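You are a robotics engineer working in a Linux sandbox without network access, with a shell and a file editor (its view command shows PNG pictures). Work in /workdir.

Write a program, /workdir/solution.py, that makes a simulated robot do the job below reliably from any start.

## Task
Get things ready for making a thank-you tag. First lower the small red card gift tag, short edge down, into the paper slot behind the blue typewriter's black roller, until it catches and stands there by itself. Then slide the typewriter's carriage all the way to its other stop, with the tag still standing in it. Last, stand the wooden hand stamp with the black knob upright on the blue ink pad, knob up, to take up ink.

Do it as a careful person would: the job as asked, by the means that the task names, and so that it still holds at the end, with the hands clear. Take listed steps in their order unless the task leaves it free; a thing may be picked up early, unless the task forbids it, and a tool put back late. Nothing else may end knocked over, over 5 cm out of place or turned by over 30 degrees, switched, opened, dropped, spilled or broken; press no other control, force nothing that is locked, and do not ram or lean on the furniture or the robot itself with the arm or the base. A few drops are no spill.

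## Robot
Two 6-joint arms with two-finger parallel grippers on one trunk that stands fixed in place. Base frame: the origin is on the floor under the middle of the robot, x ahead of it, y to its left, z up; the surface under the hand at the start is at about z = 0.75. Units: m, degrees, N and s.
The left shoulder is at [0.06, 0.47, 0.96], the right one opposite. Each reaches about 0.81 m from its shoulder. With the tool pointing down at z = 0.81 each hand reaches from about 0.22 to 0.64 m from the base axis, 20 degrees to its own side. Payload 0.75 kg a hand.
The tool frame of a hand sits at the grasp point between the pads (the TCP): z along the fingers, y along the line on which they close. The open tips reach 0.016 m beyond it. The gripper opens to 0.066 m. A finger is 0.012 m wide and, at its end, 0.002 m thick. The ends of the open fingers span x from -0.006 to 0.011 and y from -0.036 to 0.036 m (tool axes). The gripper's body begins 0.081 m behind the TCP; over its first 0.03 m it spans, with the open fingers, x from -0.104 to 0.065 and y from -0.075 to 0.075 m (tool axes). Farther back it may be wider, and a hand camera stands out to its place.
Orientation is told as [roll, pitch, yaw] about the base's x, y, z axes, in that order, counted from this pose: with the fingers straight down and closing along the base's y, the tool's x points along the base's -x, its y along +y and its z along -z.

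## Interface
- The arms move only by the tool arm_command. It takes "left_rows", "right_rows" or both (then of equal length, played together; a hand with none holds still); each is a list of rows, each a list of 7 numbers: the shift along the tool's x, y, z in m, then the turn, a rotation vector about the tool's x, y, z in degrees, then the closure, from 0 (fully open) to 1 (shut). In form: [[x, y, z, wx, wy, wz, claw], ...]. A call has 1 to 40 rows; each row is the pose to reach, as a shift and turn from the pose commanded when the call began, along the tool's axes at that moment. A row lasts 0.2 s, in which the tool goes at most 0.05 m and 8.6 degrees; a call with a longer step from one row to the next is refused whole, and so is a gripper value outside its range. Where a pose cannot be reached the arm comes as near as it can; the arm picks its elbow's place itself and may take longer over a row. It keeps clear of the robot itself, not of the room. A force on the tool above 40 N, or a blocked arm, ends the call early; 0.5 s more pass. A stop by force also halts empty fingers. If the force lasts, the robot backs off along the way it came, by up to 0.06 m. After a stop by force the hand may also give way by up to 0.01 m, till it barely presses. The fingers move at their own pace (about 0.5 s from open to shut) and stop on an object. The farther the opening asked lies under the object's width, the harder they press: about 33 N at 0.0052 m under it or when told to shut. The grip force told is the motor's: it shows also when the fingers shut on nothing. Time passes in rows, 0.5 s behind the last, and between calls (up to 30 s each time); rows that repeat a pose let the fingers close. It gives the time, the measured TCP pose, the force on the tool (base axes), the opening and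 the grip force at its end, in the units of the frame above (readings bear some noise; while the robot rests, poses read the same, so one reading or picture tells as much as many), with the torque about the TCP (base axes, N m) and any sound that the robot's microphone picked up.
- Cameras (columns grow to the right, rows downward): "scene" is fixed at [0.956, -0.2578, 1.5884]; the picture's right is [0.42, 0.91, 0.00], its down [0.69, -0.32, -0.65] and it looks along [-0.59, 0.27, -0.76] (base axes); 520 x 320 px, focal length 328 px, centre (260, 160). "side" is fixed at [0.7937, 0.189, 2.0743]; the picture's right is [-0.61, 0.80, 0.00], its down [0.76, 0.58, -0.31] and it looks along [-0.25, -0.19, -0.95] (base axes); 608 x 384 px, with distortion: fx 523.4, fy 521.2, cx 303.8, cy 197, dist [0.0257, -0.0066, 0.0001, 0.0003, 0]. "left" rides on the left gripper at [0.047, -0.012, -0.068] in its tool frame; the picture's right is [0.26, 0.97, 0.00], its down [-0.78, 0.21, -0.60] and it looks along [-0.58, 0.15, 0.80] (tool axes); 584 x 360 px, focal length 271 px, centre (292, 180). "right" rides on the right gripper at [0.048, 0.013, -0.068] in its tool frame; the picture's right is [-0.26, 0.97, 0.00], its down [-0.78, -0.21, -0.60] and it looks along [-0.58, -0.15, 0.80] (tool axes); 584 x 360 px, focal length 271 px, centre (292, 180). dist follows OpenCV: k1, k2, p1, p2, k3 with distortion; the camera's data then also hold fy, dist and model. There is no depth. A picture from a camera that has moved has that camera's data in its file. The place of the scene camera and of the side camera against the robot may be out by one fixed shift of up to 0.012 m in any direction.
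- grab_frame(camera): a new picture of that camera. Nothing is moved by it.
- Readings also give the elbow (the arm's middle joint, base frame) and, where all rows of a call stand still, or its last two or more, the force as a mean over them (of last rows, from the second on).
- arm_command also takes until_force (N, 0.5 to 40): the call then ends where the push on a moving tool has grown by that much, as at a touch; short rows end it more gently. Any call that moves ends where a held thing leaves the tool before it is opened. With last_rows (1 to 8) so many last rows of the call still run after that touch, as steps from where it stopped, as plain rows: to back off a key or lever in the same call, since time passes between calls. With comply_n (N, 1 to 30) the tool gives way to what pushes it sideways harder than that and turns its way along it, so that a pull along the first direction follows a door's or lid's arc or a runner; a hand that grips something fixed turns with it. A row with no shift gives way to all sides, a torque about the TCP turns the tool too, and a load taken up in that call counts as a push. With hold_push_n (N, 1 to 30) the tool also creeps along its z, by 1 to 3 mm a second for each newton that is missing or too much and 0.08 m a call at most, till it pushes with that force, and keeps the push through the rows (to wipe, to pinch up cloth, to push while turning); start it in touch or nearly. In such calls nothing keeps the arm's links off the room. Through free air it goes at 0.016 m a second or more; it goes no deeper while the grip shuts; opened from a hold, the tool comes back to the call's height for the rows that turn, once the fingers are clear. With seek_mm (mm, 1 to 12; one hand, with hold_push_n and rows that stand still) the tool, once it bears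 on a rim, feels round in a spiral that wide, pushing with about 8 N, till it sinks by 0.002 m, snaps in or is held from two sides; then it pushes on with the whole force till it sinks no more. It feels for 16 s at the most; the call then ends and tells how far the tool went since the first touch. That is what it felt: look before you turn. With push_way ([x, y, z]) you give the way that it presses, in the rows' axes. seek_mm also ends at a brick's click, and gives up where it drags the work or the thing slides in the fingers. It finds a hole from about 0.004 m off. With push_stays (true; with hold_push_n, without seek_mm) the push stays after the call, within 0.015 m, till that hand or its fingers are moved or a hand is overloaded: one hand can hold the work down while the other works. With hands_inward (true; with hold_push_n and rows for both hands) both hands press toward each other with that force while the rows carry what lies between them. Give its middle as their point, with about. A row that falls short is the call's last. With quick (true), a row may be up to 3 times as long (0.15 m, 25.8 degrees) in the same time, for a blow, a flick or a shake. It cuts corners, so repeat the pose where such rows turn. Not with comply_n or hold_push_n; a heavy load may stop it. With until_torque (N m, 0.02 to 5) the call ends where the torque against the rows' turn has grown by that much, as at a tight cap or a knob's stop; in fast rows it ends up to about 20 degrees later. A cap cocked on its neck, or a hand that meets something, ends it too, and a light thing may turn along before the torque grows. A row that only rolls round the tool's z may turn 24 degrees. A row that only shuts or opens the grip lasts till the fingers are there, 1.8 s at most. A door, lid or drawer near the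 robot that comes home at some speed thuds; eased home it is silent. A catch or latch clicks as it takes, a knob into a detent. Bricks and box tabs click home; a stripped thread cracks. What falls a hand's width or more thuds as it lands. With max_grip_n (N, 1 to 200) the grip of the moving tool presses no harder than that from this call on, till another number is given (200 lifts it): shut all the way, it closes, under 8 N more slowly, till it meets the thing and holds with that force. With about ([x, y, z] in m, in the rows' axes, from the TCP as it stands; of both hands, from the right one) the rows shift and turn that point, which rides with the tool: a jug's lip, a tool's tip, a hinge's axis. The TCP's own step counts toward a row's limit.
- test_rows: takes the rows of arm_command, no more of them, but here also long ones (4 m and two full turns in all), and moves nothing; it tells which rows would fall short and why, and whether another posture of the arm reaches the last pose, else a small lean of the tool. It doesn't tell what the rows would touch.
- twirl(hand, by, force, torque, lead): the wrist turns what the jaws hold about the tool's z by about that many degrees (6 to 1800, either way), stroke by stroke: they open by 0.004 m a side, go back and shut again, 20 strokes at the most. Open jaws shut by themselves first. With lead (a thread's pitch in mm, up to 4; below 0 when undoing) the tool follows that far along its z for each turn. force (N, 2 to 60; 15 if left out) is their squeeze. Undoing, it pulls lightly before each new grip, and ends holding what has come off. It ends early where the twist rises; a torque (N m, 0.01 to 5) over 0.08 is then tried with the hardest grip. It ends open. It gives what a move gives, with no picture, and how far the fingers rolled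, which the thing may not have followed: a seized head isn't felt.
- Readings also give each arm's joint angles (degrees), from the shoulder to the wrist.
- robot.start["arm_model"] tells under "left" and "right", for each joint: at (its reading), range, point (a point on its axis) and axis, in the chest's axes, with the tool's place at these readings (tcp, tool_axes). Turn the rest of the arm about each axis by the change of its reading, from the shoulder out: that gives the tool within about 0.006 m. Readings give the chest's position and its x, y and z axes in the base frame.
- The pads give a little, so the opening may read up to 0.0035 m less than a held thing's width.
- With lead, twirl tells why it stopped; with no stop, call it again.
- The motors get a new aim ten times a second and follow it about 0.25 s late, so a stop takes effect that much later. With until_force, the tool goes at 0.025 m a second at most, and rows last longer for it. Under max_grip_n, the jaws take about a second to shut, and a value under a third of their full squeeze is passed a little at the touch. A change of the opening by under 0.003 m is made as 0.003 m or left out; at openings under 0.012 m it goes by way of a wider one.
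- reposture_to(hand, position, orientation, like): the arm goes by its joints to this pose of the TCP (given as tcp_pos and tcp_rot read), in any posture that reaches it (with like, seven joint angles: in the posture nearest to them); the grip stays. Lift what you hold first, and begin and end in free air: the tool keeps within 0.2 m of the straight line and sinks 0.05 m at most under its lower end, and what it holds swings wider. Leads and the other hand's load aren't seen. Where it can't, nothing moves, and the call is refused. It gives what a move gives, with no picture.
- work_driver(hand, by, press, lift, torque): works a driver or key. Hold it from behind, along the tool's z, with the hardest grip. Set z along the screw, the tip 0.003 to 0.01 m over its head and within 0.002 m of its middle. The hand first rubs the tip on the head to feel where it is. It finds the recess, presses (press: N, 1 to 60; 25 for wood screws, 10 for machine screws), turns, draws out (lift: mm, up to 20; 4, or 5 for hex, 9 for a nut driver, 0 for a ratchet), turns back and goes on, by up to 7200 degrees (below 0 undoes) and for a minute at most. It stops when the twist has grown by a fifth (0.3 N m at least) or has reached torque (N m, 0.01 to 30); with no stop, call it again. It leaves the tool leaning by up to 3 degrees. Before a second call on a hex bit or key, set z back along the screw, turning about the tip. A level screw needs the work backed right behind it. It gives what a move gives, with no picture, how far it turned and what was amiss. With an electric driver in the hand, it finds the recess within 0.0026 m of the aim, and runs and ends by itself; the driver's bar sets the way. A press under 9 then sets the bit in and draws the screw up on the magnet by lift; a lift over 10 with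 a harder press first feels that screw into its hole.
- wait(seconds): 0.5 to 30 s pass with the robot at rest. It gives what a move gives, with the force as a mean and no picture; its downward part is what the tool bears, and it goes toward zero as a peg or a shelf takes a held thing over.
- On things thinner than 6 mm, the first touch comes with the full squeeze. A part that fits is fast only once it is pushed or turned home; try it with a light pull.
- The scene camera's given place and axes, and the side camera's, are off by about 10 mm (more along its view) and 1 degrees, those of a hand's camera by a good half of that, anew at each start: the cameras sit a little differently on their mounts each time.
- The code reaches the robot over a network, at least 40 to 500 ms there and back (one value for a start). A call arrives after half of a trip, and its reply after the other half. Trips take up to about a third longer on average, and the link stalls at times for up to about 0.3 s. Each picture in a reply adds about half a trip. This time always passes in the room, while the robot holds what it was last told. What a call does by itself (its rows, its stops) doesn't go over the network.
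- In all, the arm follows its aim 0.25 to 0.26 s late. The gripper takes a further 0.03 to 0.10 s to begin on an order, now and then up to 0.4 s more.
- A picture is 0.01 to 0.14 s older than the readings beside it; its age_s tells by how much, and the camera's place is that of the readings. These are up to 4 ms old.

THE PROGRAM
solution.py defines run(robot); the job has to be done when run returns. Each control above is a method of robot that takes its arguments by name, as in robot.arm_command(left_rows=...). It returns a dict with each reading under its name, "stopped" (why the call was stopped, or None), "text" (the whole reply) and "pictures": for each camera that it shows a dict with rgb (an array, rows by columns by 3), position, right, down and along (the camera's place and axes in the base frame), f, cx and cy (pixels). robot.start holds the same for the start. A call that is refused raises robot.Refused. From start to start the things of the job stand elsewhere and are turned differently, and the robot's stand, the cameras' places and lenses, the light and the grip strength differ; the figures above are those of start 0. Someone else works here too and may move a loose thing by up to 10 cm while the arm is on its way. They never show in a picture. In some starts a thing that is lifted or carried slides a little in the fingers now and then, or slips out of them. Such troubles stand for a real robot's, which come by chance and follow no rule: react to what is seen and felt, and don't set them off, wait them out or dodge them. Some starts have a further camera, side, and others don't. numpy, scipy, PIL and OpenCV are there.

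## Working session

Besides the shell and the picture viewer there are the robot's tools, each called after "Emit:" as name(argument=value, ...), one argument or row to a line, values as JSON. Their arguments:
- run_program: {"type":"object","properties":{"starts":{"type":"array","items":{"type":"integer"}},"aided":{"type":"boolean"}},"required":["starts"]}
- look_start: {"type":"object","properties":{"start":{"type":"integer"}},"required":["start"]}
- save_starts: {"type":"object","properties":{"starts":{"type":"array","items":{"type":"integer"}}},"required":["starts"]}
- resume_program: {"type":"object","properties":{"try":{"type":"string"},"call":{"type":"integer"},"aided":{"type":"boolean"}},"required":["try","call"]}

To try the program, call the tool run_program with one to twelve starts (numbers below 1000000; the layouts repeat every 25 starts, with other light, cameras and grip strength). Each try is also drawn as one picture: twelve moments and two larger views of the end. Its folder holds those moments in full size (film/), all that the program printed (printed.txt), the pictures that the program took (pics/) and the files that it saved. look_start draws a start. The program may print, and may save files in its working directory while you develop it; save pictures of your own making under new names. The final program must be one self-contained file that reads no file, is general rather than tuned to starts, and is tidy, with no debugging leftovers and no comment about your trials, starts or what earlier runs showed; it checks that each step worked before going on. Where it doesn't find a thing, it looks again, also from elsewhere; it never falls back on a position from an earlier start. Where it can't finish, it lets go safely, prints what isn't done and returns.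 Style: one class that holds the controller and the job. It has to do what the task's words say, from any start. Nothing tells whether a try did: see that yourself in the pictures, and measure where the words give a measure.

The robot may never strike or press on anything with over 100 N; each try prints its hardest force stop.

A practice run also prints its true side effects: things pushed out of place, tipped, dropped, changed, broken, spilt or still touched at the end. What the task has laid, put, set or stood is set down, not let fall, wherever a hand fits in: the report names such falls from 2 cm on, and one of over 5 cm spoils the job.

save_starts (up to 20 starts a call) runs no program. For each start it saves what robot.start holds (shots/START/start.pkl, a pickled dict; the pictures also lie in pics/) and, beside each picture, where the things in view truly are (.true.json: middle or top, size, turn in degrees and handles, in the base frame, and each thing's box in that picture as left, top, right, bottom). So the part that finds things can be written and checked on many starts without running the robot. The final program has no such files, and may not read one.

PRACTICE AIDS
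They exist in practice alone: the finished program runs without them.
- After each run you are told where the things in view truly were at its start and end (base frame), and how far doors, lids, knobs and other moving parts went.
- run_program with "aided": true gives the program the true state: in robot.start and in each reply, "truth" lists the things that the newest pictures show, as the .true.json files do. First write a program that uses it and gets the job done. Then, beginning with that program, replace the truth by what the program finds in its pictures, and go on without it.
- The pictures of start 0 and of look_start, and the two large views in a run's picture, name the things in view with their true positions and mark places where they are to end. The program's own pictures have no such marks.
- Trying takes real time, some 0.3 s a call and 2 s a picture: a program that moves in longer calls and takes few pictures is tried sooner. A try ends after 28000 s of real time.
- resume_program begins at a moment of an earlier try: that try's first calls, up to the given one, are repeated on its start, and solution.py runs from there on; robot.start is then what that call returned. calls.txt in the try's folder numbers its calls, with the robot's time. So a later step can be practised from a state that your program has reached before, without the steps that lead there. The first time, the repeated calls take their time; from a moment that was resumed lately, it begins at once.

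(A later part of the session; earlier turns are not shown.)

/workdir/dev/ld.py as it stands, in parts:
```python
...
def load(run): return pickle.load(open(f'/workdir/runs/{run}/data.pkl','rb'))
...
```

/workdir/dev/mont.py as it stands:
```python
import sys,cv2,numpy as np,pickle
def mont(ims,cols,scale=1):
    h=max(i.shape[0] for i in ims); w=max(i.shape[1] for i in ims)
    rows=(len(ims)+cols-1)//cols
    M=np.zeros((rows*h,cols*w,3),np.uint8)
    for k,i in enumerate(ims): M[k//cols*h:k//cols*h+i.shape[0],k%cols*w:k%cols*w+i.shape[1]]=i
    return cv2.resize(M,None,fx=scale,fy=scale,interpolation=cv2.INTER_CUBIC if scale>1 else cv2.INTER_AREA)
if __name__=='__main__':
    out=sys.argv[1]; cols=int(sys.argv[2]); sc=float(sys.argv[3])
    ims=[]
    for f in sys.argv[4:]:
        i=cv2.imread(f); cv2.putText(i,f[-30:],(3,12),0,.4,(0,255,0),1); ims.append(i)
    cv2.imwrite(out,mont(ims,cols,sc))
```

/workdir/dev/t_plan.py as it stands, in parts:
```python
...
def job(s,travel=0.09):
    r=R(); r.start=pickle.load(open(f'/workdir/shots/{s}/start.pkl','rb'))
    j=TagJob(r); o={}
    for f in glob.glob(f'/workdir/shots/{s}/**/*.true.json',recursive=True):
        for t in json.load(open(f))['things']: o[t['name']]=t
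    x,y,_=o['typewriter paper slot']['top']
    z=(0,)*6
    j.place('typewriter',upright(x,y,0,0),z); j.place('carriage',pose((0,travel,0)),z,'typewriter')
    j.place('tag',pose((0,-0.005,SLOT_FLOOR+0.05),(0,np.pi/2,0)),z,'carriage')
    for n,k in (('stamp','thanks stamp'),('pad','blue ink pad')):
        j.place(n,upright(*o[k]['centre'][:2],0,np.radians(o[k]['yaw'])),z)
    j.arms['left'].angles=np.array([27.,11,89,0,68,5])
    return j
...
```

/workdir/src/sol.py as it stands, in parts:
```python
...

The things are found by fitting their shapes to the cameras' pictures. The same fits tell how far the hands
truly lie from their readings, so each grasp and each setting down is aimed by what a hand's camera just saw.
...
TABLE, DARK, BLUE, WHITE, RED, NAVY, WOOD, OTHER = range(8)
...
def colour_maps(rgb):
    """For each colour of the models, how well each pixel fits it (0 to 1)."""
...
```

Emit:
run_program(
  starts=[0,5,16,24],
)

```text
start 0: the program ran to its end; ended at 11 s after 7 calls; force stops 0; side effects: typewriter carriage was not taken as far as it goes; picture: runs/014_start0/film.png
truly, at the start (base frame, m): gift tag middle [0.58, -0.33, 0.819], turned -90.0 degrees; typewriter paper slot top [0.536, -0.05, 0.833], turned -90.0 degrees; typewriter carriage middle [0.519, -0.048, 0.846], slid to 0.0 (shut 0.0, open 0.09); thanks stamp middle [0.274, 0.17, 0.784], turned 156.0 degrees; blue ink pad middle [0.665, 0.217, 0.757], turned 18.0 degrees; digit 1 key middle [0.378, 0.062, 0.819], slid to -0.0 (shut 0.0, open 0.009); digit 2 key middle [0.378, 0.04, 0.819], slid to -0.0 (shut 0.0, open 0.009); letter q key middle [0.357, 0.051, 0.81], slid to -0.0 (shut 0.0, open 0.009); letter w key middle [0.357, 0.029, 0.81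], slid to -0.0 (shut 0.0, open 0.009); digit 3 key middle [0.378, 0.017, 0.819], slid to -0.0 (shut 0.0, open 0.009); letter a key middle [0.336, 0.04, 0.801], slid to -0.0 (shut 0.0, open 0.009); letter e key middle [0.357, 0.006, 0.81], slid to -0.0 (shut 0.0, open 0.009); letter s key middle [0.336, 0.017, 0.801], slid to -0.0 (shut 0.0, open 0.009); digit 4 key middle [0.378, -0.005, 0.819], slid to -0.0 (shut 0.0, open 0.009); digit 8 key middle [0.378, -0.095, 0.819], slid to -0.0 (shut 0.0, open 0.009); digit 7 key middle [0.378, -0.073, 0.819], slid to -0.0 (shut 0.0, open 0.009)
truly, at the end (base frame, m): gift tag middle [0.58, -0.33, 0.819], turned -90.0 degrees; typewriter paper slot top [0.536, -0.05, 0.833], turned -90.0 degrees; typewriter carriage middle [0.519, -0.048, 0.846], slid to 0.0 (shut 0.0, open 0.09); thanks stamp middle [0.274, 0.17, 0.784], turned 156.0 degrees; blue ink pad middle [0.665, 0.217, 0.757], turned 18.0 degrees; digit 7 key middle [0.378, -0.073, 0.819], slid to -0.0 (shut 0.0, open 0.009); digit 8 key middle [0.378, -0.095, 0.819], slid to -0.0 (shut 0.0, open 0.009); digit 6 key middle [0.378, -0.05, 0.819], slid to -0.0 (shut 0.0, open 0.009); digit 9 key middle [0.378, -0.118, 0.819], slid to -0.0 (shut 0.0, open 0.009); letter u key middle [0.357, -0.084, 0.81], slid to -0.0 (shut 0.0, open 0.009); letter y key middle [0.357, -0.061, 0.81], slid to -0.0 (shut 0.0, open 0.009); digit 5 key middle [0.378, -0.028, 0.819], slid to -0.0 (shut 0.0, open 0.009); letter i key middle [0.357, -0.106, 0.81], slid to -0.0 (shut 0.0, open 0.009); digit 0 key middle [0.378, -0.14, 0.819], slid to -0.0 (shut 0.0, open 0.009); letter t key middle [0.357, -0.039, 0.81], slid to -0.0 (shut 0.0, open 0.009); letter o key middle [0.357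, -0.129, 0.81], slid to -0.0 (shut 0.0, open 0.009)
truly, parts that move: typewriter carriage slides from 0 (shut) to 90 (open) mm: 0 at the start, 0 to 0 on the way, 0 at the end; digit 1 key slides from 0 (shut) to 9 (open) mm: -0 at the start, -0 to -0 on the way, -0 at the end; digit 2 key slides from 0 (shut) to 9 (open) mm: -0 at the start, -0 to -0 on the way, -0 at the end; letter q key slides from 0 (shut) to 9 (open) mm: -0 at the start, -0 to -0 on the way, -0 at the end; letter w key slides from 0 (shut) to 9 (open) mm: -0 at the start, -0 to -0 on the way, -0 at the end; digit 3 key slides from 0 (shut) to 9 (open) mm: -0 at the start, -0 to -0 on the way, -0 at the end; letter a key slides from 0 (shut) to 9 (open) mm: -0 at the start, -0 to -0 on the way, -0 at the end; letter e key slides from 0 (shut) to 9 (open) mm: -0 at the start, -0 to -0 on the way, -0 at the end
Traceback (most recent call last):
  File "/workdir/dev/dbg.py", line 57, in run
    try: j.run()
         ~~~~~^^
  File "/workdir/src/sol.py", line 934, in run
    self.fetch_tag()
    ~~~~~~~~~~~~~~^^
  File "/workdir/src/sol.py", line 737, in fetch_tag
    self.swing("right", self.viewpoint("right", self.where("tag")[:3, 3], 0.22, heading(180, 10), (0, 1, 0)))
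    ~~~~~~~~~~^^^^^^^^^^^^^^^^^^^^^^^^^^^^^^^^^^^^^^^^^^^^^^^^^^^^^^^^^^^^^^^^^^^^^^^^^^^^^^^^^^^^^^^^^^^^^^^
  File "/workdir/dev/dbg.py", line 50, in swing
    r=super().swing(h,goal,*a,**k); s.rep(h,goal if goal is not None else s.where(h),'swing'); return r
  File "/workdir/src/sol.py", line 476, in swing
    raise Trouble(f"the {hand} hand cannot reach {goal[:3, 3].round(2)}")
sol.Trouble: the right hand cannot reach [ 0.55 -0.28  0.96]

start 5: the program ran to its end; ended at 144 s after 96 calls; force stops 0; side effects: none; picture: runs/014_start5/film.png
truly, at the start (base frame, m): gift tag middle [0.53, -0.33, 0.819], turned -90.0 degrees; typewriter paper slot top [0.486, -0.05, 0.833], turned -90.0 degrees; typewriter carriage middle [0.469, -0.048, 0.846], slid to 0.0 (shut 0.0, open 0.09); thanks stamp middle [0.327, 0.297, 0.784], turned 153.0 degrees; blue ink pad middle [0.467, 0.386, 0.757], turned -17.0 degrees; digit 7 key middle [0.328, -0.072, 0.819], slid to -0.0 (shut 0.0, open 0.009); digit 8 key middle [0.328, -0.095, 0.819], slid to -0.0 (shut 0.0, open 0.009); digit 6 key middle [0.328, -0.05, 0.819], slid to -0.0 (shut 0.0, open 0.009); digit 9 key middle [0.328, -0.117, 0.819], slid to -0.0 (shut 0.0, open 0.009); digit 5 key middle [0.328, -0.027, 0.819], slid to -0.0 (shut 0.0, open 0.009); letter u key middle [0.307, -0.084, 0.81], slid to -0.0 (shut 0.0, open 0.009); digit 0 key middle [0.328, -0.14, 0.819], slid to -0.0 (shut 0.0, open 0.009); letter y key middle [0.307, -0.061, 0.81], slid to -0.0 (shut 0.0, open 0.009); letter i key middle [0.307, -0.106, 0.81], slid to -0.0 (shut 0.0, open 0.009); letter t key middle [0.307, -0.039, 0.81], slid to -0.0 (shut 0.0, open 0.009); digit 4 key middle [0.328, -0.005,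 0.819], slid to -0.0 (shut 0.0, open 0.009)
truly, at the end (base frame, m): gift tag middle [0.489, 0.033, 0.883], turned -90.0 degrees; typewriter paper slot top [0.486, 0.038, 0.833], turned -90.0 degrees; typewriter carriage middle [0.469, 0.04, 0.846], slid to 0.0876 (shut 0.0, open 0.09); thanks stamp middle [0.47, 0.381, 0.799], turned 164.0 degrees; blue ink pad middle [0.467, 0.386, 0.757], turned -17.0 degrees; gum arabic pot middle [0.53, -0.33, 0.784], turned -90.0 degrees; digit 0 key middle [0.328, -0.14, 0.819], slid to -0.0 (shut 0.0, open 0.009); digit 9 key middle [0.328, -0.117, 0.819], slid to -0.0 (shut 0.0, open 0.009); letter p key middle [0.307, -0.151, 0.81], slid to -0.0 (shut 0.0, open 0.009); letter o key middle [0.307, -0.129, 0.81], slid to -0.0 (shut 0.0, open 0.009); digit 8 key middle [0.328, -0.095, 0.819], slid to -0.0 (shut 0.0, open 0.009); letter i key middle [0.307, -0.106, 0.81], slid to -0.0 (shut 0.0, open 0.009); letter l key middle [0.286, -0.14, 0.801], slid to -0.0 (shut 0.0, open 0.009); digit 7 key middle [0.328, -0.072, 0.819], slid to -0.0 (shut 0.0, open 0.009); letter k key middle [0.286, -0.117, 0.801], slid to -0.0 (shut 0.0, open 0.009); letter u key middle [0.307, -0.084, 0.81], slid to -0.0 (shut 0.0, open 0.009)
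truly, parts that move: typewriter carriage slides from 0 (shut) to 90 (open) mm: 0 at the start, 0 to 87.6 on the way, 87.6 at the end; digit 7 key slides from 0 (shut) to 9 (open) mm: -0 at the start, -0 to -0 on the way, -0 at the end; digit 8 key slides from 0 (shut) to 9 (open) mm: -0 at the start, -0 to -0 on the way, -0 at the end; digit 6 key slides from 0 (shut) to 9 (open) mm: -0 at the start, -0 to -0 on the way, -0 at the end; digit 9 key slides from 0 (shut) to 9 (open) mm: -0 at the start, -0 to -0 on the way, -0 at the end; digit 5 key slides from 0 (shut) to 9 (open) mm: -0 at the start, -0 to -0 on the way, -0 at the end; letter u key slides from 0 (shut) to 9 (open) mm: -0 at the start, -0 to -0 on the way, -0 at the end; digit 0 key slides from 0 (shut) to 9 (open) mm: -0 at the start, -0 to -0 on the way, -0 at the end
lean 30 [ 33.50376813  31.9393434   60.4371502   23.01815886  72.44613089
 122.34679884]
5: 90.3 [ 0.2 90.   1. ]
8: 91.2 [-2.87695080e-01  9.04643314e+01  3.94086841e-02]
11: 92.0 [-0.33705334 91.23201171  0.61249551]
plan 80.15983233001668 0.0 [  32.20410814   -6.42160276  109.10961056   -0.48145922   76.23118741
 -115.29037064]
set 29.624038549946395 0 [  12.43712029   13.93562606   82.76830633   -2.3531355    85.32361781
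 -121.85861263]

start 16: the program ran to its end; ended at 179 s after 100 calls; force stops 0; side effects: none; picture: runs/014_start16/film.png
truly, at the start (base frame, m): gift tag middle [0.53, -0.28, 0.819], turned -90.0 degrees; typewriter paper slot top [0.486, 0.0, 0.833], turned -90.0 degrees; typewriter carriage middle [0.469, 0.002, 0.846], slid to 0.0 (shut 0.0, open 0.09); thanks stamp middle [0.354, 0.318, 0.784], turned -176.0 degrees; blue ink pad middle [0.543, 0.318, 0.757], turned 10.0 degrees; digit 1 key middle [0.328, 0.113, 0.819], slid to -0.0 (shut 0.0, open 0.009); digit 2 key middle [0.328, 0.09, 0.819], slid to -0.0 (shut 0.0, open 0.009); letter q key middle [0.307, 0.101, 0.81], slid to -0.0 (shut 0.0, open 0.009); digit 3 key middle [0.328, 0.068, 0.819], slid to -0.0 (shut 0.0, open 0.009); letter w key middle [0.307, 0.079, 0.81], slid to -0.0 (shut 0.0, open 0.009); letter a key middle [0.286, 0.09, 0.801], slid to -0.0 (shut 0.0, open 0.009); digit 4 key middle [0.328, 0.045, 0.819], slid to -0.0 (shut 0.0, open 0.009); letter e key middle [0.307, 0.056, 0.81], slid to -0.0 (shut 0.0, open 0.009); letter s key middle [0.286, 0.068, 0.801], slid to -0.0 (shut 0.0, open 0.009); letter z key middle [0.265, 0.079, 0.792], slid to -0.0 (shut 0.0, open 0.009); digit 5 key middle [0.328, 0.023, 0.819], slid to -0.0 (shut 0.0, open 0.009)
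truly, at the end (base frame, m): gift tag middle [0.488, 0.105, 0.883], turned -90.0 degrees; typewriter paper slot top [0.486, 0.09, 0.833], turned -90.0 degrees; typewriter carriage middle [0.469, 0.092, 0.846], slid to 0.09 (shut 0.0, open 0.09); thanks stamp middle [0.543, 0.319, 0.799], turned -169.0 degrees; blue ink pad middle [0.543, 0.318, 0.757], turned 10.0 degrees; digit 0 key middle [0.328, -0.09, 0.819], slid to -0.0 (shut 0.0, open 0.009); gum arabic pot middle [0.531, -0.28, 0.784], turned -90.0 degrees; digit 9 key middle [0.328, -0.067, 0.819], slid to -0.0 (shut 0.0, open 0.009); letter p key middle [0.307, -0.101, 0.81], slid to -0.0 (shut 0.0, open 0.009); digit 8 key middle [0.328, -0.045, 0.819], slid to -0.0 (shut 0.0, open 0.009); letter o key middle [0.307, -0.079, 0.81], slid to -0.0 (shut 0.0, open 0.009); digit 7 key middle [0.328, -0.022, 0.819], slid to -0.0 (shut 0.0, open 0.009); letter i key middle [0.307, -0.056, 0.81], slid to -0.0 (shut 0.0, open 0.009); letter l key middle [0.286, -0.09, 0.801], slid to -0.0 (shut 0.0, open 0.009); typewriter middle [0.365, 0.0, 0.796], turned -90.0 degrees; letter u key middle [0.307, -0.034, 0.81], slid to -0.0 (shut 0.0, open 0.009)
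truly, parts that move: typewriter carriage slides from 0 (shut) to 90 (open) mm: 0 at the start, 0 to 90 on the way, 90 at the end; digit 1 key slides from 0 (shut) to 9 (open) mm: -0 at the start, -0 to -0 on the way, -0 at the end; digit 2 key slides from 0 (shut) to 9 (open) mm: -0 at the start, -0 to -0 on the way, -0 at the end; letter q key slides from 0 (shut) to 9 (open) mm: -0 at the start, -0 to -0 on the way, -0 at the end; digit 3 key slides from 0 (shut) to 9 (open) mm: -0 at the start, -0 to -0 on the way, -0 at the end; letter w key slides from 0 (shut) to 9 (open) mm: -0 at the start, -0 to -0 on the way, -0 at the end; letter a key slides from 0 (shut) to 9 (open) mm: -0 at the start, -0 to -0 on the way, -0 at the end; digit 4 key slides from 0 (shut) to 9 (open) mm: -0 at the start, -0 to -0 on the way, -0 at the end
lean 30 [ 38.71726236  31.36861426  60.61561562  20.00005636  64.46140561
 127.10585788]
5: 92.7 [-1.6 92.7  1.1]
8: 92.7 [-1.5 92.5  1. ]
11: 92.9 [-1.5 92.7  1. ]
plan 94.88862651125382 0.0 [ 21.81223406  -3.93528278 106.68989509   1.37640658  76.33659845
  22.52932694]
set 44.186926945115864 0 [15.45722835 33.31173423 52.48648884 -1.27396303 96.00476949 24.15901641]

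start 24: the program ran to its end; ended at 104 s after 75 calls; force stops 0; side effects: none; picture: runs/014_start24/film.png
truly, at the start (base frame, m): gift tag middle [0.53, -0.38, 0.819], turned -90.0 degrees; typewriter paper slot top [0.486, -0.1, 0.833], turned -90.0 degrees; typewriter carriage middle [0.469, -0.098, 0.846], slid to 0.0 (shut 0.0, open 0.09); thanks stamp middle [0.415, 0.215, 0.784], turned 56.0 degrees; blue ink pad middle [0.626, 0.177, 0.757], turned 120.0 degrees; digit 7 key middle [0.328, -0.122, 0.819], slid to -0.0 (shut 0.0, open 0.009); digit 8 key middle [0.328, -0.145, 0.819], slid to -0.0 (shut 0.0, open 0.009); digit 6 key middle [0.328, -0.1, 0.819], slid to -0.0 (shut 0.0, open 0.009); digit 9 key middle [0.328, -0.167, 0.819], slid to -0.0 (shut 0.0, open 0.009); digit 5 key middle [0.328, -0.077, 0.819], slid to -0.0 (shut 0.0, open 0.009); digit 0 key middle [0.328, -0.19, 0.819], slid to -0.0 (shut 0.0, open 0.009); letter u key middle [0.307, -0.134, 0.81], slid to -0.0 (shut 0.0, open 0.009); letter y key middle [0.307, -0.111, 0.81], slid to -0.0 (shut 0.0, open 0.009); digit 4 key middle [0.328, -0.055, 0.819], slid to -0.0 (shut 0.0, open 0.009); letter i key middle [0.307, -0.156, 0.81], slid to -0.0 (shut 0.0, open 0.009); letter t key middle [0.307, -0.089, 0.81], slid to -0.0 (shut 0.0, open 0.009)
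truly, at the end (base frame, m): gift tag middle [0.483, -0.014, 0.883], turned -90.0 degrees; typewriter paper slot top [0.486, -0.01, 0.833], turned -90.0 degrees; typewriter carriage middle [0.469, -0.008, 0.846], slid to 0.09 (shut 0.0, open 0.09); thanks stamp middle [0.415, 0.215, 0.784], turned 56.0 degrees; blue ink pad middle [0.626, 0.177, 0.757], turned 120.0 degrees; gum arabic pot middle [0.53, -0.38, 0.784], turned -90.0 degrees; digit 0 key middle [0.328, -0.19, 0.819], slid to -0.0 (shut 0.0, open 0.009); digit 9 key middle [0.328, -0.167, 0.819], slid to -0.0 (shut 0.0, open 0.009); letter p key middle [0.307, -0.201, 0.81], slid to -0.0 (shut 0.0, open 0.009); letter o key middle [0.307, -0.179, 0.81], slid to -0.0 (shut 0.0, open 0.009); digit 8 key middle [0.328, -0.145, 0.819], slid to -0.0 (shut 0.0, open 0.009); letter i key middle [0.307, -0.156, 0.81], slid to -0.0 (shut 0.0, open 0.009); digit 7 key middle [0.328, -0.122, 0.819], slid to -0.0 (shut 0.0, open 0.009); letter l key middle [0.286, -0.19, 0.801], slid to -0.0 (shut 0.0, open 0.009); letter u key middle [0.307, -0.134, 0.81], slid to -0.0 (shut 0.0, open 0.009); letter k key middle [0.286, -0.167, 0.801], slid to -0.0 (shut 0.0, open 0.009)
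truly, parts that move: typewriter carriage slides from 0 (shut) to 90 (open) mm: 0 at the start, 0 to 90 on the way, 90 at the end; digit 7 key slides from 0 (shut) to 9 (open) mm: -0 at the start, -0 to -0 on the way, -0 at the end; digit 8 key slides from 0 (shut) to 9 (open) mm: -0 at the start, -0 to -0 on the way, -0 at the end; digit 6 key slides from 0 (shut) to 9 (open) mm: -0 at the start, -0 to -0 on the way, -0 at the end; digit 9 key slides from 0 (shut) to 9 (open) mm: -0 at the start, -0 to -0 on the way, -0 at the end; digit 5 key slides from 0 (shut) to 9 (open) mm: -0 at the start, -0 to -0 on the way, -0 at the end; digit 0 key slides from 0 (shut) to 9 (open) mm: -0 at the start, -0 to -0 on the way, -0 at the end; letter u key slides from 0 (shut) to 9 (open) mm: -0 at the start, -0 to -0 on the way, -0 at the end
lean 30 [ 26.92293003  25.52151074  71.44787112  27.86945359  71.00248806
 112.57107273]
5: 91.4 [ 0.1 91.2 -0.3]
8: 92.7 [1.28718695e-01 9.25908290e+01 2.67401500e-02]
11: 92.6 [ 0.23129567 92.61858743  0.13501402]
Traceback (most recent call last):
  File "/workdir/dev/dbg.py", line 57, in run
    try: j.run()
         ~~~~~^^
  File "/workdir/src/sol.py", line 937, in run
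    self.ink_stamp()
    ~~~~~~~~~~~~~~^^
  File "/workdir/src/sol.py", line 893, in ink_stamp
    self.seek("stamp")
    ~~~~~~~~~^^^^^^^^^
  File "/workdir/src/sol.py", line 888, in seek
    raise Trouble(f"the {name} is nowhere to be seen")
sol.Trouble: the stamp is nowhere to be seen
```

```bash
cd /workdir && cut -c1-200 runs/014_start5/log.txt | sed -n '/PIC 21/,$p'; echo; cut -c1-200 runs/014_start24/log.txt | sed -n '/PIC 26/,$p'
```

```text
PIC 21 right
   fit  typewriter 0.91 499.3 -48.4 748.4 rot  -0.2  -0.2   0.4 | hand  16.2   3.4  -0.1   2.4   2.1  -2.2
   fit  carriage   0.66 travel -0.2 | hand  16.2   2.5   0.5   2.3   2.2  -2.1
r glide   478  -204   853 | e  -0.5  -0.2   0.5 0.3 | q    22    26   101    43    46    85 | lag -0.23  0.19 -0.04 -0.08  0.20  0.11 | F     3    -0     6 t 73 
r grip 0 0.0258 15.8 F    -4    -3     3 
r glide   477  -111   852 | e   0.8  -1.9   1.1 0.6 | q    32    32    90    39    44    99 | lag -2.95  0.16  0.74 -1.42  0.67 -0.16 | F   -12   -26     8 t 79 
r relax   478  -113   853 | e   0.0  -0.3   0.1 0.1 | q    32    32    90    38    44    99 | lag  0.10  1.32  0.30 -0.33 -0.01  0.14 | F    -5    -0    -2 t 80 
PIC 22 right
   fit  typewriter 0.96 498.9 -49.3 748.4 rot  -0.1  -0.2  -0.1 | hand  16.5   3.1  -0.7   3.1   1.2  -2.4
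   fit  carriage   0.70 travel 90.3 | hand  16.2   3.3  -0.2   2.9   1.1  -2.6
r glide   477  -111   852 | e   0.5  -1.0   0.5 1.6 | q    32    32    91    40    42    97 | lag -2.33  2.43  0.04 -1.75  0.22 -0.42 | F    19    -5    -1 t 83 
r relax   477  -112   852 | e  -0.2  -0.7  -0.2 0.0 | q    32    32    91    40    42    97 | lag  0.04  1.29  0.47 -0.08 -0.11 -0.15 | F    -5     0    -3 t 84 
PIC 23 right
   fit  typewriter 0.94 498.6 -50.1 748.4 rot  -0.1  -0.2  -0.2 | hand  16.2   3.4  -0.1   3.0   0.9  -2.5
   fit  carriage   0.69 travel 90.7 | hand  16.2   3.4  -0.0   2.9   0.9  -2.6
r glide   477  -111   852 | e   0.3  -0.1   0.4 1.7 | q    32    32    91    41    42    97 | lag -3.63  0.25  0.55 -2.11  0.02 -0.73 | F     6   -20     7 t 86 
r relax   477  -112   852 | e   0.0  -0.8   0.4 0.0 | q    32    32    91    41    42    97 | lag  0.02  1.24  0.42 -0.15 -0.02 -0.08 | F     2     2    -3 t 88 
PIC 24 right
   fit  typewriter 0.99 498.6 -50.3 748.4 rot  -0.1  -0.2  -0.1 | hand  16.2   3.4  -0.2   2.9   0.9  -2.6
   fit  carriage   0.70 travel 91.6 | hand  16.2   3.4  -0.3   2.9   0.9  -2.6
r grip 0.04 0.0398 0.1 F    -0     1    -1 
r glide   477  -133   902 | e  -0.5  -2.3  -2.6 0.4 | q    30    25    92    38    48   100 | lag  0.18  2.52  0.37  0.07 -0.40 -0.31 | F    10     7    -6 t 92 
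PIC 25 left
   fit  typewriter 0.82 498.6 -49.6 748.4 rot  -0.1  -0.2   0.1 | hand  12.4   4.3  -1.4  -1.4  -1.9  -0.9
   fit  carriage   0.92 travel 91.1 | hand  12.6   4.5  -1.1  -1.2  -1.8  -1.0
   fit  tag        1.00  err   3.5   0.9  -0.5  -0.5   5.1  -0.1 | foot  -1.2  -3.2  82.4 tilt  -5.0   0.3  -0.2 | hand  12.6   4.5  -1.1  -1.2  -1.8  -1.0
PIC 26 right
   fit  typewriter 0.89 498.3 -51.1 748.3 rot  -0.1  -0.2   0.1 | hand  15.5   0.5  -0.2   2.8   1.3  -2.2
   fit  carriage   0.82 travel 90.5 | hand  15.5   2.0   0.8   2.7   1.2  -2.5
   fit  tag        0.00  err   3.5   0.9  -0.6  -0.4   5.1  -0.1 | foot  -1.3  -3.2  82.3 tilt  -4.9   0.4  -0.1 | hand  15.5   2.0   0.8   2.7   1.2  -2.5
r glide   475  -256  1001 | e   0.0  -0.3   1.5 0.4 | q    14    10    95    35    67    95 | lag  0.14  2.29  0.83  0.30 -0.41 -0.13 | F     1     1    -8 t 96 
l glide   455   209   998 | e  -0.6  -0.5  -1.3 0.5 | q    25    11    92    25    64   -63 | lag  0.30  2.36 -0.45 -0.43  0.05  0.42 | F    16    -8     1 t 98 
l swing   419   392  1000 | e   2.4  -1.9 -11.9 1.6 | q    13     5    98     1    83    -0 | lag  0.24  2.00 -0.13 -0.05 -0.27 -0.15 | F    16    -5     1 t 99 
PIC 27 left
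   fit  typewriter 1.00 497.7 -50.4 748.3 rot  -0.0  -0.1  -0.1 | hand  13.1   3.1   0.3   0.9  -2.0  -0.8
   fit  pad        0.98 488.1 391.8 750.5 rot  -0.1  -0.1 163.9 | hand  12.5   3.3  -0.2   1.0  -1.9  -0.6
l swing   319   265  1000 | e   3.2  -1.0  -9.9 1.5 | q    40     3   100    -0    88     2 | lag -0.44  1.95 -0.30  0.34 -0.17 -0.36 | F    13   -10     2 t 102 
PIC 28 left
   fit  typewriter 0.99 497.4 -50.5 748.8 rot   0.0  -0.1  -0.5 | hand   7.6   0.2  -0.7   0.8  -0.8   1.0
   find stamp      0.83 341.9 300.7 747.2 rot  -0.3  -0.0 151.4 | hand   8.3   0.4   0.9   0.9  -0.6   1.1
l swing   342   299   991 | e   0.0   0.0   0.0 0.0 | q    32    -5   109    -0    76  -115 | lag  0.18  1.69 -0.17 -0.00  0.23  0.44 | F    13   -10     4 t 113 
l grip 0.055 0.055 0.0 F    10    -7     0 
l glide   342   300   894 | e  -0.5   1.3  -0.9 0.3 | q    32     2   122    -1    56  -115 | lag  0.11  0.18 -0.28 -0.00  0.43 -0.15 | F     2    -3     7 t 116 
PIC 29 left
   fit  stamp      0.86 335.5 299.6 747.8 rot  -0.4  -0.2 150.5 | hand   9.5   0.2  -1.1  -1.8   0.2   1.0
l glide   335   299   838 | e  -1.0   0.9   1.0 0.4 | q    33     9   125    -1    48  -115 | lag -0.29 -0.33  0.13  0.21  0.12 -0.51 | F     4    -0     7 t 118 
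PIC 30 left
   fit  stamp      0.77 335.9 298.2 747.9 rot  -0.4  -0.2 150.6 | hand   9.6   0.2  -2.2  -2.1   0.0   1.1
l glide   336   298   803 | e  -0.1  -0.9  -0.0 0.2 | q    34    15   126    -2    42  -113 | lag -0.13 -0.04 -0.20  0.23  0.34 -0.09 | F     3    -2     6 t 120 
l grip 0 0.0234 28.3 F     3    -2     6 
l glide   336   297   814 | e   3.1  -1.8   3.7 0.9 | q    34    12   125    -2    44  -113 | lag  0.00  1.79  0.68 -0.22 -0.10  0.40 | F     1     0    -9 t 123 
l glide   336   296   894 | e  -0.7   0.9   0.1 0.3 | q    34     2   120    -1    60  -114 | lag -0.08  1.73  1.10 -0.35 -0.24 -0.02 | F    -2    -1   -11 t 124 
l glide   336   296  1000 | e  -0.5  -0.3   0.8 0.3 | q    34    -5   107    -1    80  -114 | lag  0.00  1.55  1.14 -0.33 -0.37  0.11 | F    -0     1   -10 t 126 
PIC 31 left
   fit  stamp      0.73 335.5 295.4 946.3 rot   0.8   0.3 148.9 err  -0.4   0.7  -0.6   1.0   0.2  -1.8 | hand   9.6   0.2  -2.3  -2.2   0.0   1.1
l swing   478   386   994 | e   0.0   0.0   0.0 0.0 | q    13    14    84    -2    85  -122 | lag  0.38 -0.02  1.12 -0.08 -0.28  0.21 | F   -18     4    -7 t 129 
PIC 32 left
   fit  stamp      0.79 477.8 386.4 940.1 rot  -0.2  -0.9 162.5 err  -0.4   0.7  -0.6   1.0   0.2  -1.7 | hand   9.6   0.2  -2.3  -2.2   0.0   1.1
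   fit  pad        0.97 479.1 386.7 749.9 rot  -0.1  -0.2 162.1 | hand  10.5   0.9  -0.2  -3.0   0.3   1.0
l glide   479   385   911 | e  -0.3   2.2  -2.0 0.3 | q    13    18    95    -3    70  -121 | lag -0.35  0.05  0.09 -0.04  0.11 -0.18 | F     5    -0     6 t 131 
PIC 33 left
   fit  stamp      0.93 478.8 387.5 854.9 rot  -0.4  -0.4 162.1 err  -0.3   0.7  -0.6   0.9   0.2  -1.7 | hand  10.5   0.9  -0.2  -3.0   0.3   1.0
   fit  pad        0.99 476.5 383.9 749.9 rot  -0.2  -0.2 161.4 | hand  11.0   1.7   0.7  -3.4  -1.0   1.1
l glide   476   383   834 | e  -1.1   0.3  -0.5 0.1 | q    14    25   101    -5    57  -119 | lag -0.33 -0.12  0.32  0.13 -0.02 -0.20 | F     5     1     5 t 134 
PIC 34 left
   fit  stamp      0.55 473.5 381.9 780.6 rot   2.4  -1.1 159.5 err  -3.1   0.9  -1.9   3.4  -0.8  -3.7 | hand  11.0   1.7   0.7  -3.4  -1.0   1.1
   fit  pad        0.89 476.3 384.4 749.9 rot  -0.2  -0.2 161.1 | hand  11.3   1.7   0.3  -3.1  -1.5   1.2
l glide   476   384   815 | e   4.0  -2.2   3.7 0.8 | q    15    26   103    -8    52  -114 | lag -0.24 -0.29 -0.35  0.29 -0.01 -0.32 | F     8    -2    12 t 137 
l grip 0.055 0.055 0.0 F    -1     1    -1 
l glide   477   378   911 | e  -0.1  -1.3  -4.1 0.4 | q    16    17    97    -7    67  -115 | lag -0.21  2.20  1.10 -0.17 -0.54  0.20 | F    -2     2    -9 t 141 
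PIC 35 left
   fit  pad        0.95 476.0 384.3 749.9 rot  -0.3  -0.2 161.0 | hand  11.2   2.4   1.8  -2.9  -1.8   1.5
   fit  stamp      0.97 477.1 383.2 765.9 rot   1.0  -0.3 161.6 | hand   8.4   5.2  -0.6  -2.8  -1.6   1.6
l glide   477   378  1000 | e  -0.6  -0.3   0.0 0.6 | q    16    13    85    -6    83  -117 | lag -0.20  2.25  0.71 -0.18  0.22  0.03 | F    -2     2   -10 t 144 

PIC 26 right
   fit  typewriter 0.91 482.5 -103.6 749.7 rot  -0.3  -0.1  -0.2 | hand  -3.4   2.0   0.1  -0.3   0.5  -2.4
   fit  carriage   0.80 travel 92.6 | hand  -3.1   3.5   1.2  -0.3   0.3  -2.7
   fit  tag        0.00  err  -1.8   0.2  -1.0  -0.2  -2.5   0.9 | foot   0.2  -3.8  81.8 tilt   2.4   0.1   0.0 | hand  -3.1   3.5   1.2  -0.3   0.3  -2.7
r glide   465  -303  1004 | e  -0.5  -1.4   1.5 0.3 | q     7    11    92    35    74    90 | lag -0.08  2.36  0.99  0.23 -0.19 -0.08 | F    -0     2    -9 t 92 
l glide   418   158   997 | e  -0.6   0.5  -2.4 0.5 | q    33    12    90    22    61   -54 | lag  0.27  2.24 -0.10 -0.56 -0.27  0.48 | F    14   -11     2 t 94 
l swing   497   236  1000 | e  -3.8   0.1  -8.3 1.3 | q    30    16    82    -2    64     2 | lag  0.10  0.26  0.98  0.29 -0.13 -0.51 | F   -16     9    -6 t 95 
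PIC 27 left
   fit  typewriter 0.00 482.6 -103.0 749.7 rot  -0.2  -0.1  -0.2 | hand  -2.3   5.2  -3.1   1.5  -0.6  -0.2
   fit  pad        0.99 631.2 175.2 750.2 rot   0.0  -0.0 120.9 | hand  -2.7   5.3  -4.1   1.5   0.2  -0.1
l swing   320   265  1000 | e   3.8  -1.3 -10.0 1.2 | q    39     4    98    -1    87     2 | lag -0.16  1.83 -0.24 -0.15 -0.43  0.13 | F    12   -10     2 t 97 
PIC 28 left
   fit  typewriter 1.00 482.7 -103.0 749.5 rot  -0.2  -0.2  -0.4 | hand  -5.7   7.3  -2.1   2.0   1.1   1.8
   find stamp      0.00  | hand  -5.7   7.3  -2.1   2.0   1.1   1.8
l swing   452   287  1000 | e  -6.0   0.9  -6.8 1.5 | q    27    10    90    -3    72     5 | lag  0.31  0.06  1.08 -0.13  0.34  0.11 | F   -13     7    -5 t 100 
PIC 29 left
   fit  typewriter 1.00 482.7 -103.0 749.5 rot  -0.2  -0.2  -0.4 | hand  -4.6   7.0  -1.6   1.7   0.9   1.0
   find stamp      0.00  | hand  -4.6   7.0  -1.6   1.7   0.9   1.0
l swing   345   444  1000 | e   3.6  -1.5  -8.0 1.1 | q     7    -1   105    -1    91     4 | lag  0.35  1.69 -0.23 -0.22 -0.47  0.07 | F    15    -2     1 t 102 
PIC 30 left
   fit  typewriter 0.00 482.7 -103.0 749.5 rot  -0.2  -0.2  -0.4 | hand  -4.6   7.0  -1.6   1.7   0.9   1.0
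   find stamp      0.00  | hand  -4.6   7.0  -1.6   1.7   0.9   1.0
l swing   494   448  1000 | e  -6.0  -1.1  -7.3 1.6 | q     5    10    91    -2    71     4 | lag  0.26  0.13  1.08 -0.12  0.40  0.04 | F   -17     2    -4 t 103 
PIC 31 left
   fit  typewriter 0.00 482.7 -103.0 749.5 rot  -0.2  -0.2  -0.4 | hand  -4.6   7.0  -1.6   1.7   0.9   1.0
   find stamp      0.00  | hand  -4.6   7.0  -1.6   1.7   0.9   1.0
Traceback (most recent call last):
  File "/workdir/dev/dbg.py", line 57, in run
    try: j.run()
         ~~~~~^^
  File "/workdir/src/sol.py", line 937, in run
    self.ink_stamp()
    ~~~~~~~~~~~~~~^^
  File "/workdir/src/sol.py", line 893, in ink_stamp
    self.seek("stamp")
    ~~~~~~~~~^^^^^^^^^
  File "/workdir/src/sol.py", line 888, in seek
    raise Trouble(f"the {name} is nowhere to be seen")
sol.Trouble: the stamp is nowhere to be seen
```

View /workdir/runs/014_start5/film.png

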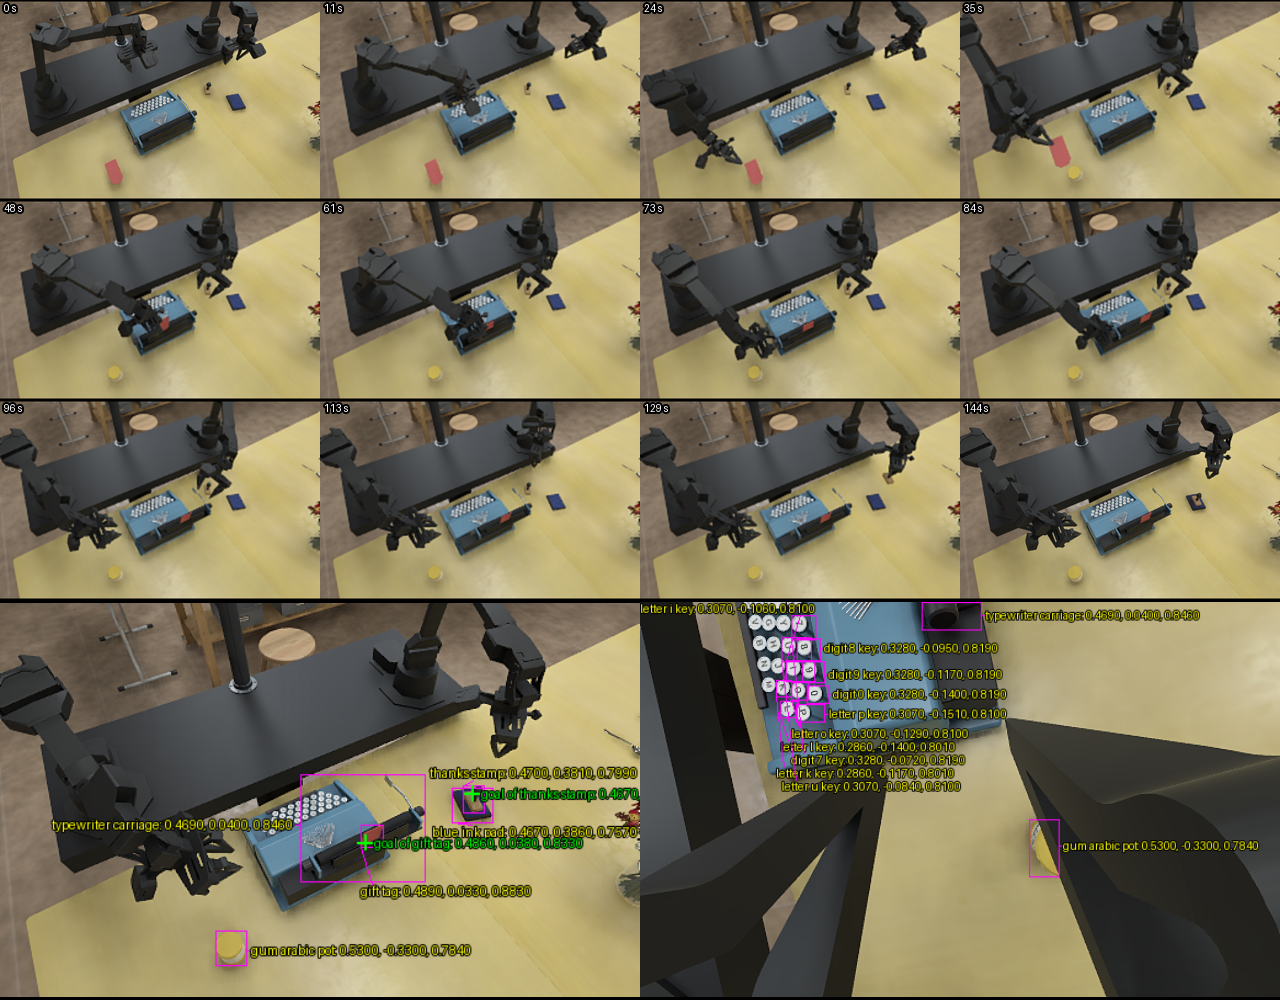

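```bash
cd /workdir && python3 dev/mont.py view/m.jpg 2 0.75 runs/014_start5/v21.jpg runs/014_start5/v24.jpg runs/014_start5/v25.jpg runs/014_start5/v26.jpg; python3 dev/mont.py view/m2.jpg 2 0.7 runs/014_start24/v27.jpg runs/014_start24/v28.jpg runs/014_start24/v29.jpg runs/014_start5/v34.jpg
```

```text
(no output)
```

View /workdir/view/m.jpg

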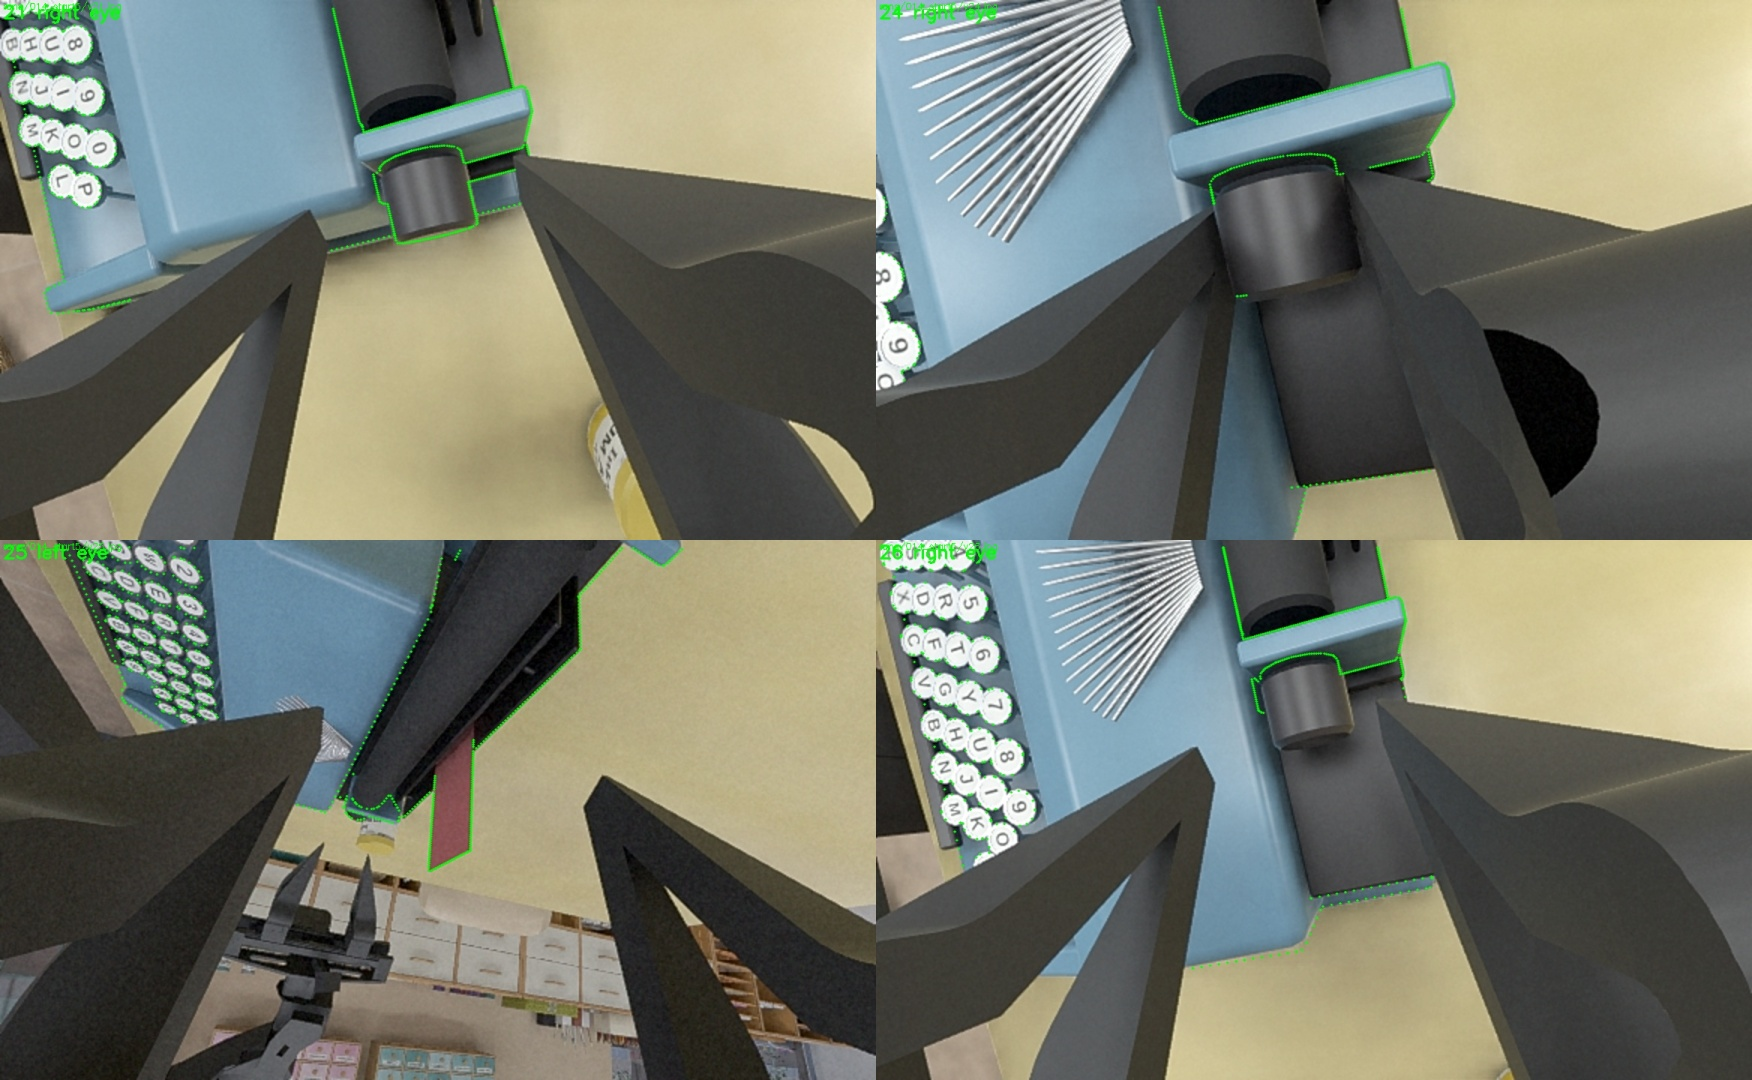

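View /workdir/view/m2.jpg

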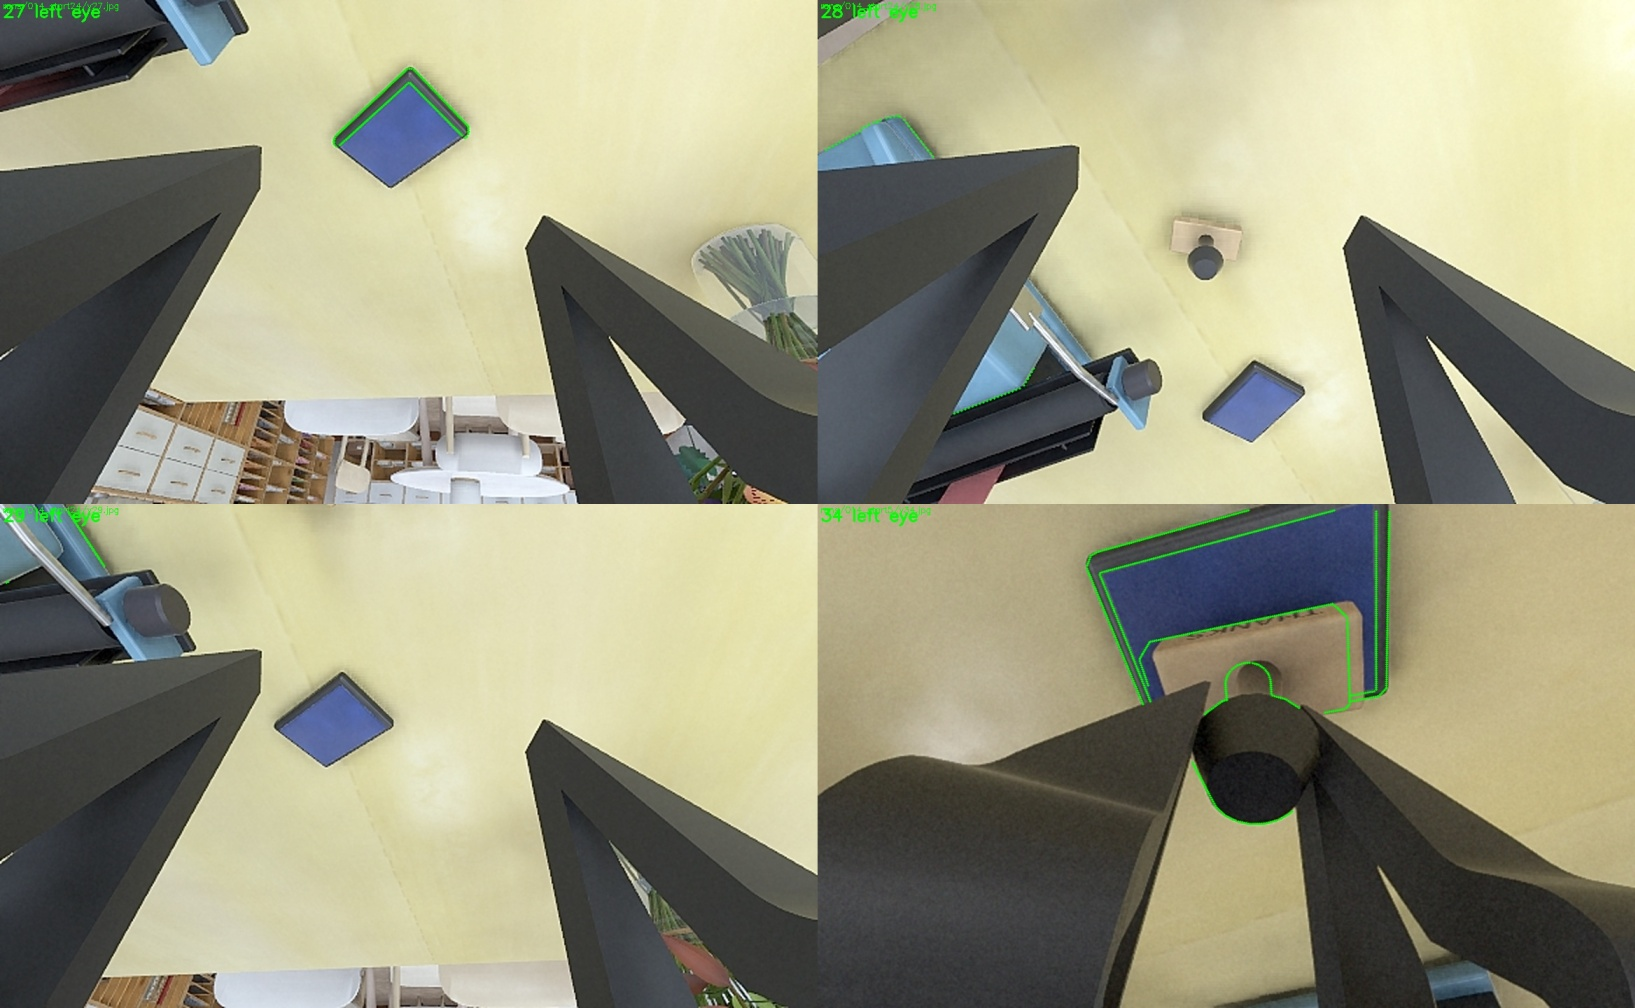

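```bash
cd /workdir && cat > dev/t_wood.py <<'E'
import sys,pickle,json,glob; sys.path.insert(0,'/workdir/src')
from sol import *
tiles=[]
def add(rgb,l,t,r,b,label):
    m=colour_maps(rgb); cx,cy=(l+r)//2,(t+b)//2; h=int(max(r-l,b-t)*0.7)+4
    sl=(slice(max(cy-h,0),cy+h),slice(max(cx-h,0),cx+h))
    c=cv2.resize(rgb[sl][...,::-1].astype(np.uint8),(100,100),interpolation=cv2.INTER_CUBIC)
    mm=cv2.resize((np.stack([m[DARK],m[TABLE]*.5,m[WOOD]],-1)[sl]*255).astype(np.uint8),(100,100))
    cv2.putText(c,label,(2,10),0,.35,(0,0,255),1); tiles.append(np.hstack([c,mm]))
for s in range(40):
    st=pickle.load(open(f'shots/{s}/start.pkl','rb'))
    for f in glob.glob(f'shots/{s}/**/*.true.json',recursive=True):
        cam=f.split('_')[-1].split('.')[0]
        if cam not in('left','right'): continue
        for t in json.load(open(f))['things']:
            if t['name']=='thanks stamp':
                bx=[v for k,v in t.items() if 'box' in k][0]
                add(st['pictures'][cam]['rgb'],*map(int,bx),f'{s}{cam[0]}')
v=pickle.load(open('runs/014_start24/views.pkl','rb'))['views'][27]; add(v['rgb'],250,150,305,200,'r24')
v=pickle.load(open('runs/014_start5/views.pkl','rb'))['views'][33]; add(v['rgb'],230,60,400,200,'r5')
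while len(tiles)%8: tiles.append(tiles[0]*0)
cv2.imwrite('view/w.jpg',np.vstack([np.hstack(tiles[i:i+8]) for i in range(0,len(tiles),8)]))
E
python3 dev/t_wood.py
```

```text
Traceback (most recent call last):
  File "/workdir/dev/t_wood.py", line 17, in <module>
    bx=[v for k,v in t.items() if 'box' in k][0]
       ~~~~~~~~~~~~~~~~~~~~~~~~~~~~~~~~~~~~~~^^^
IndexError: list index out of range
```

View /workdir/view/w.jpg

```text
The path /workdir/view/w.jpg does not exist. Please provide a valid path.
```

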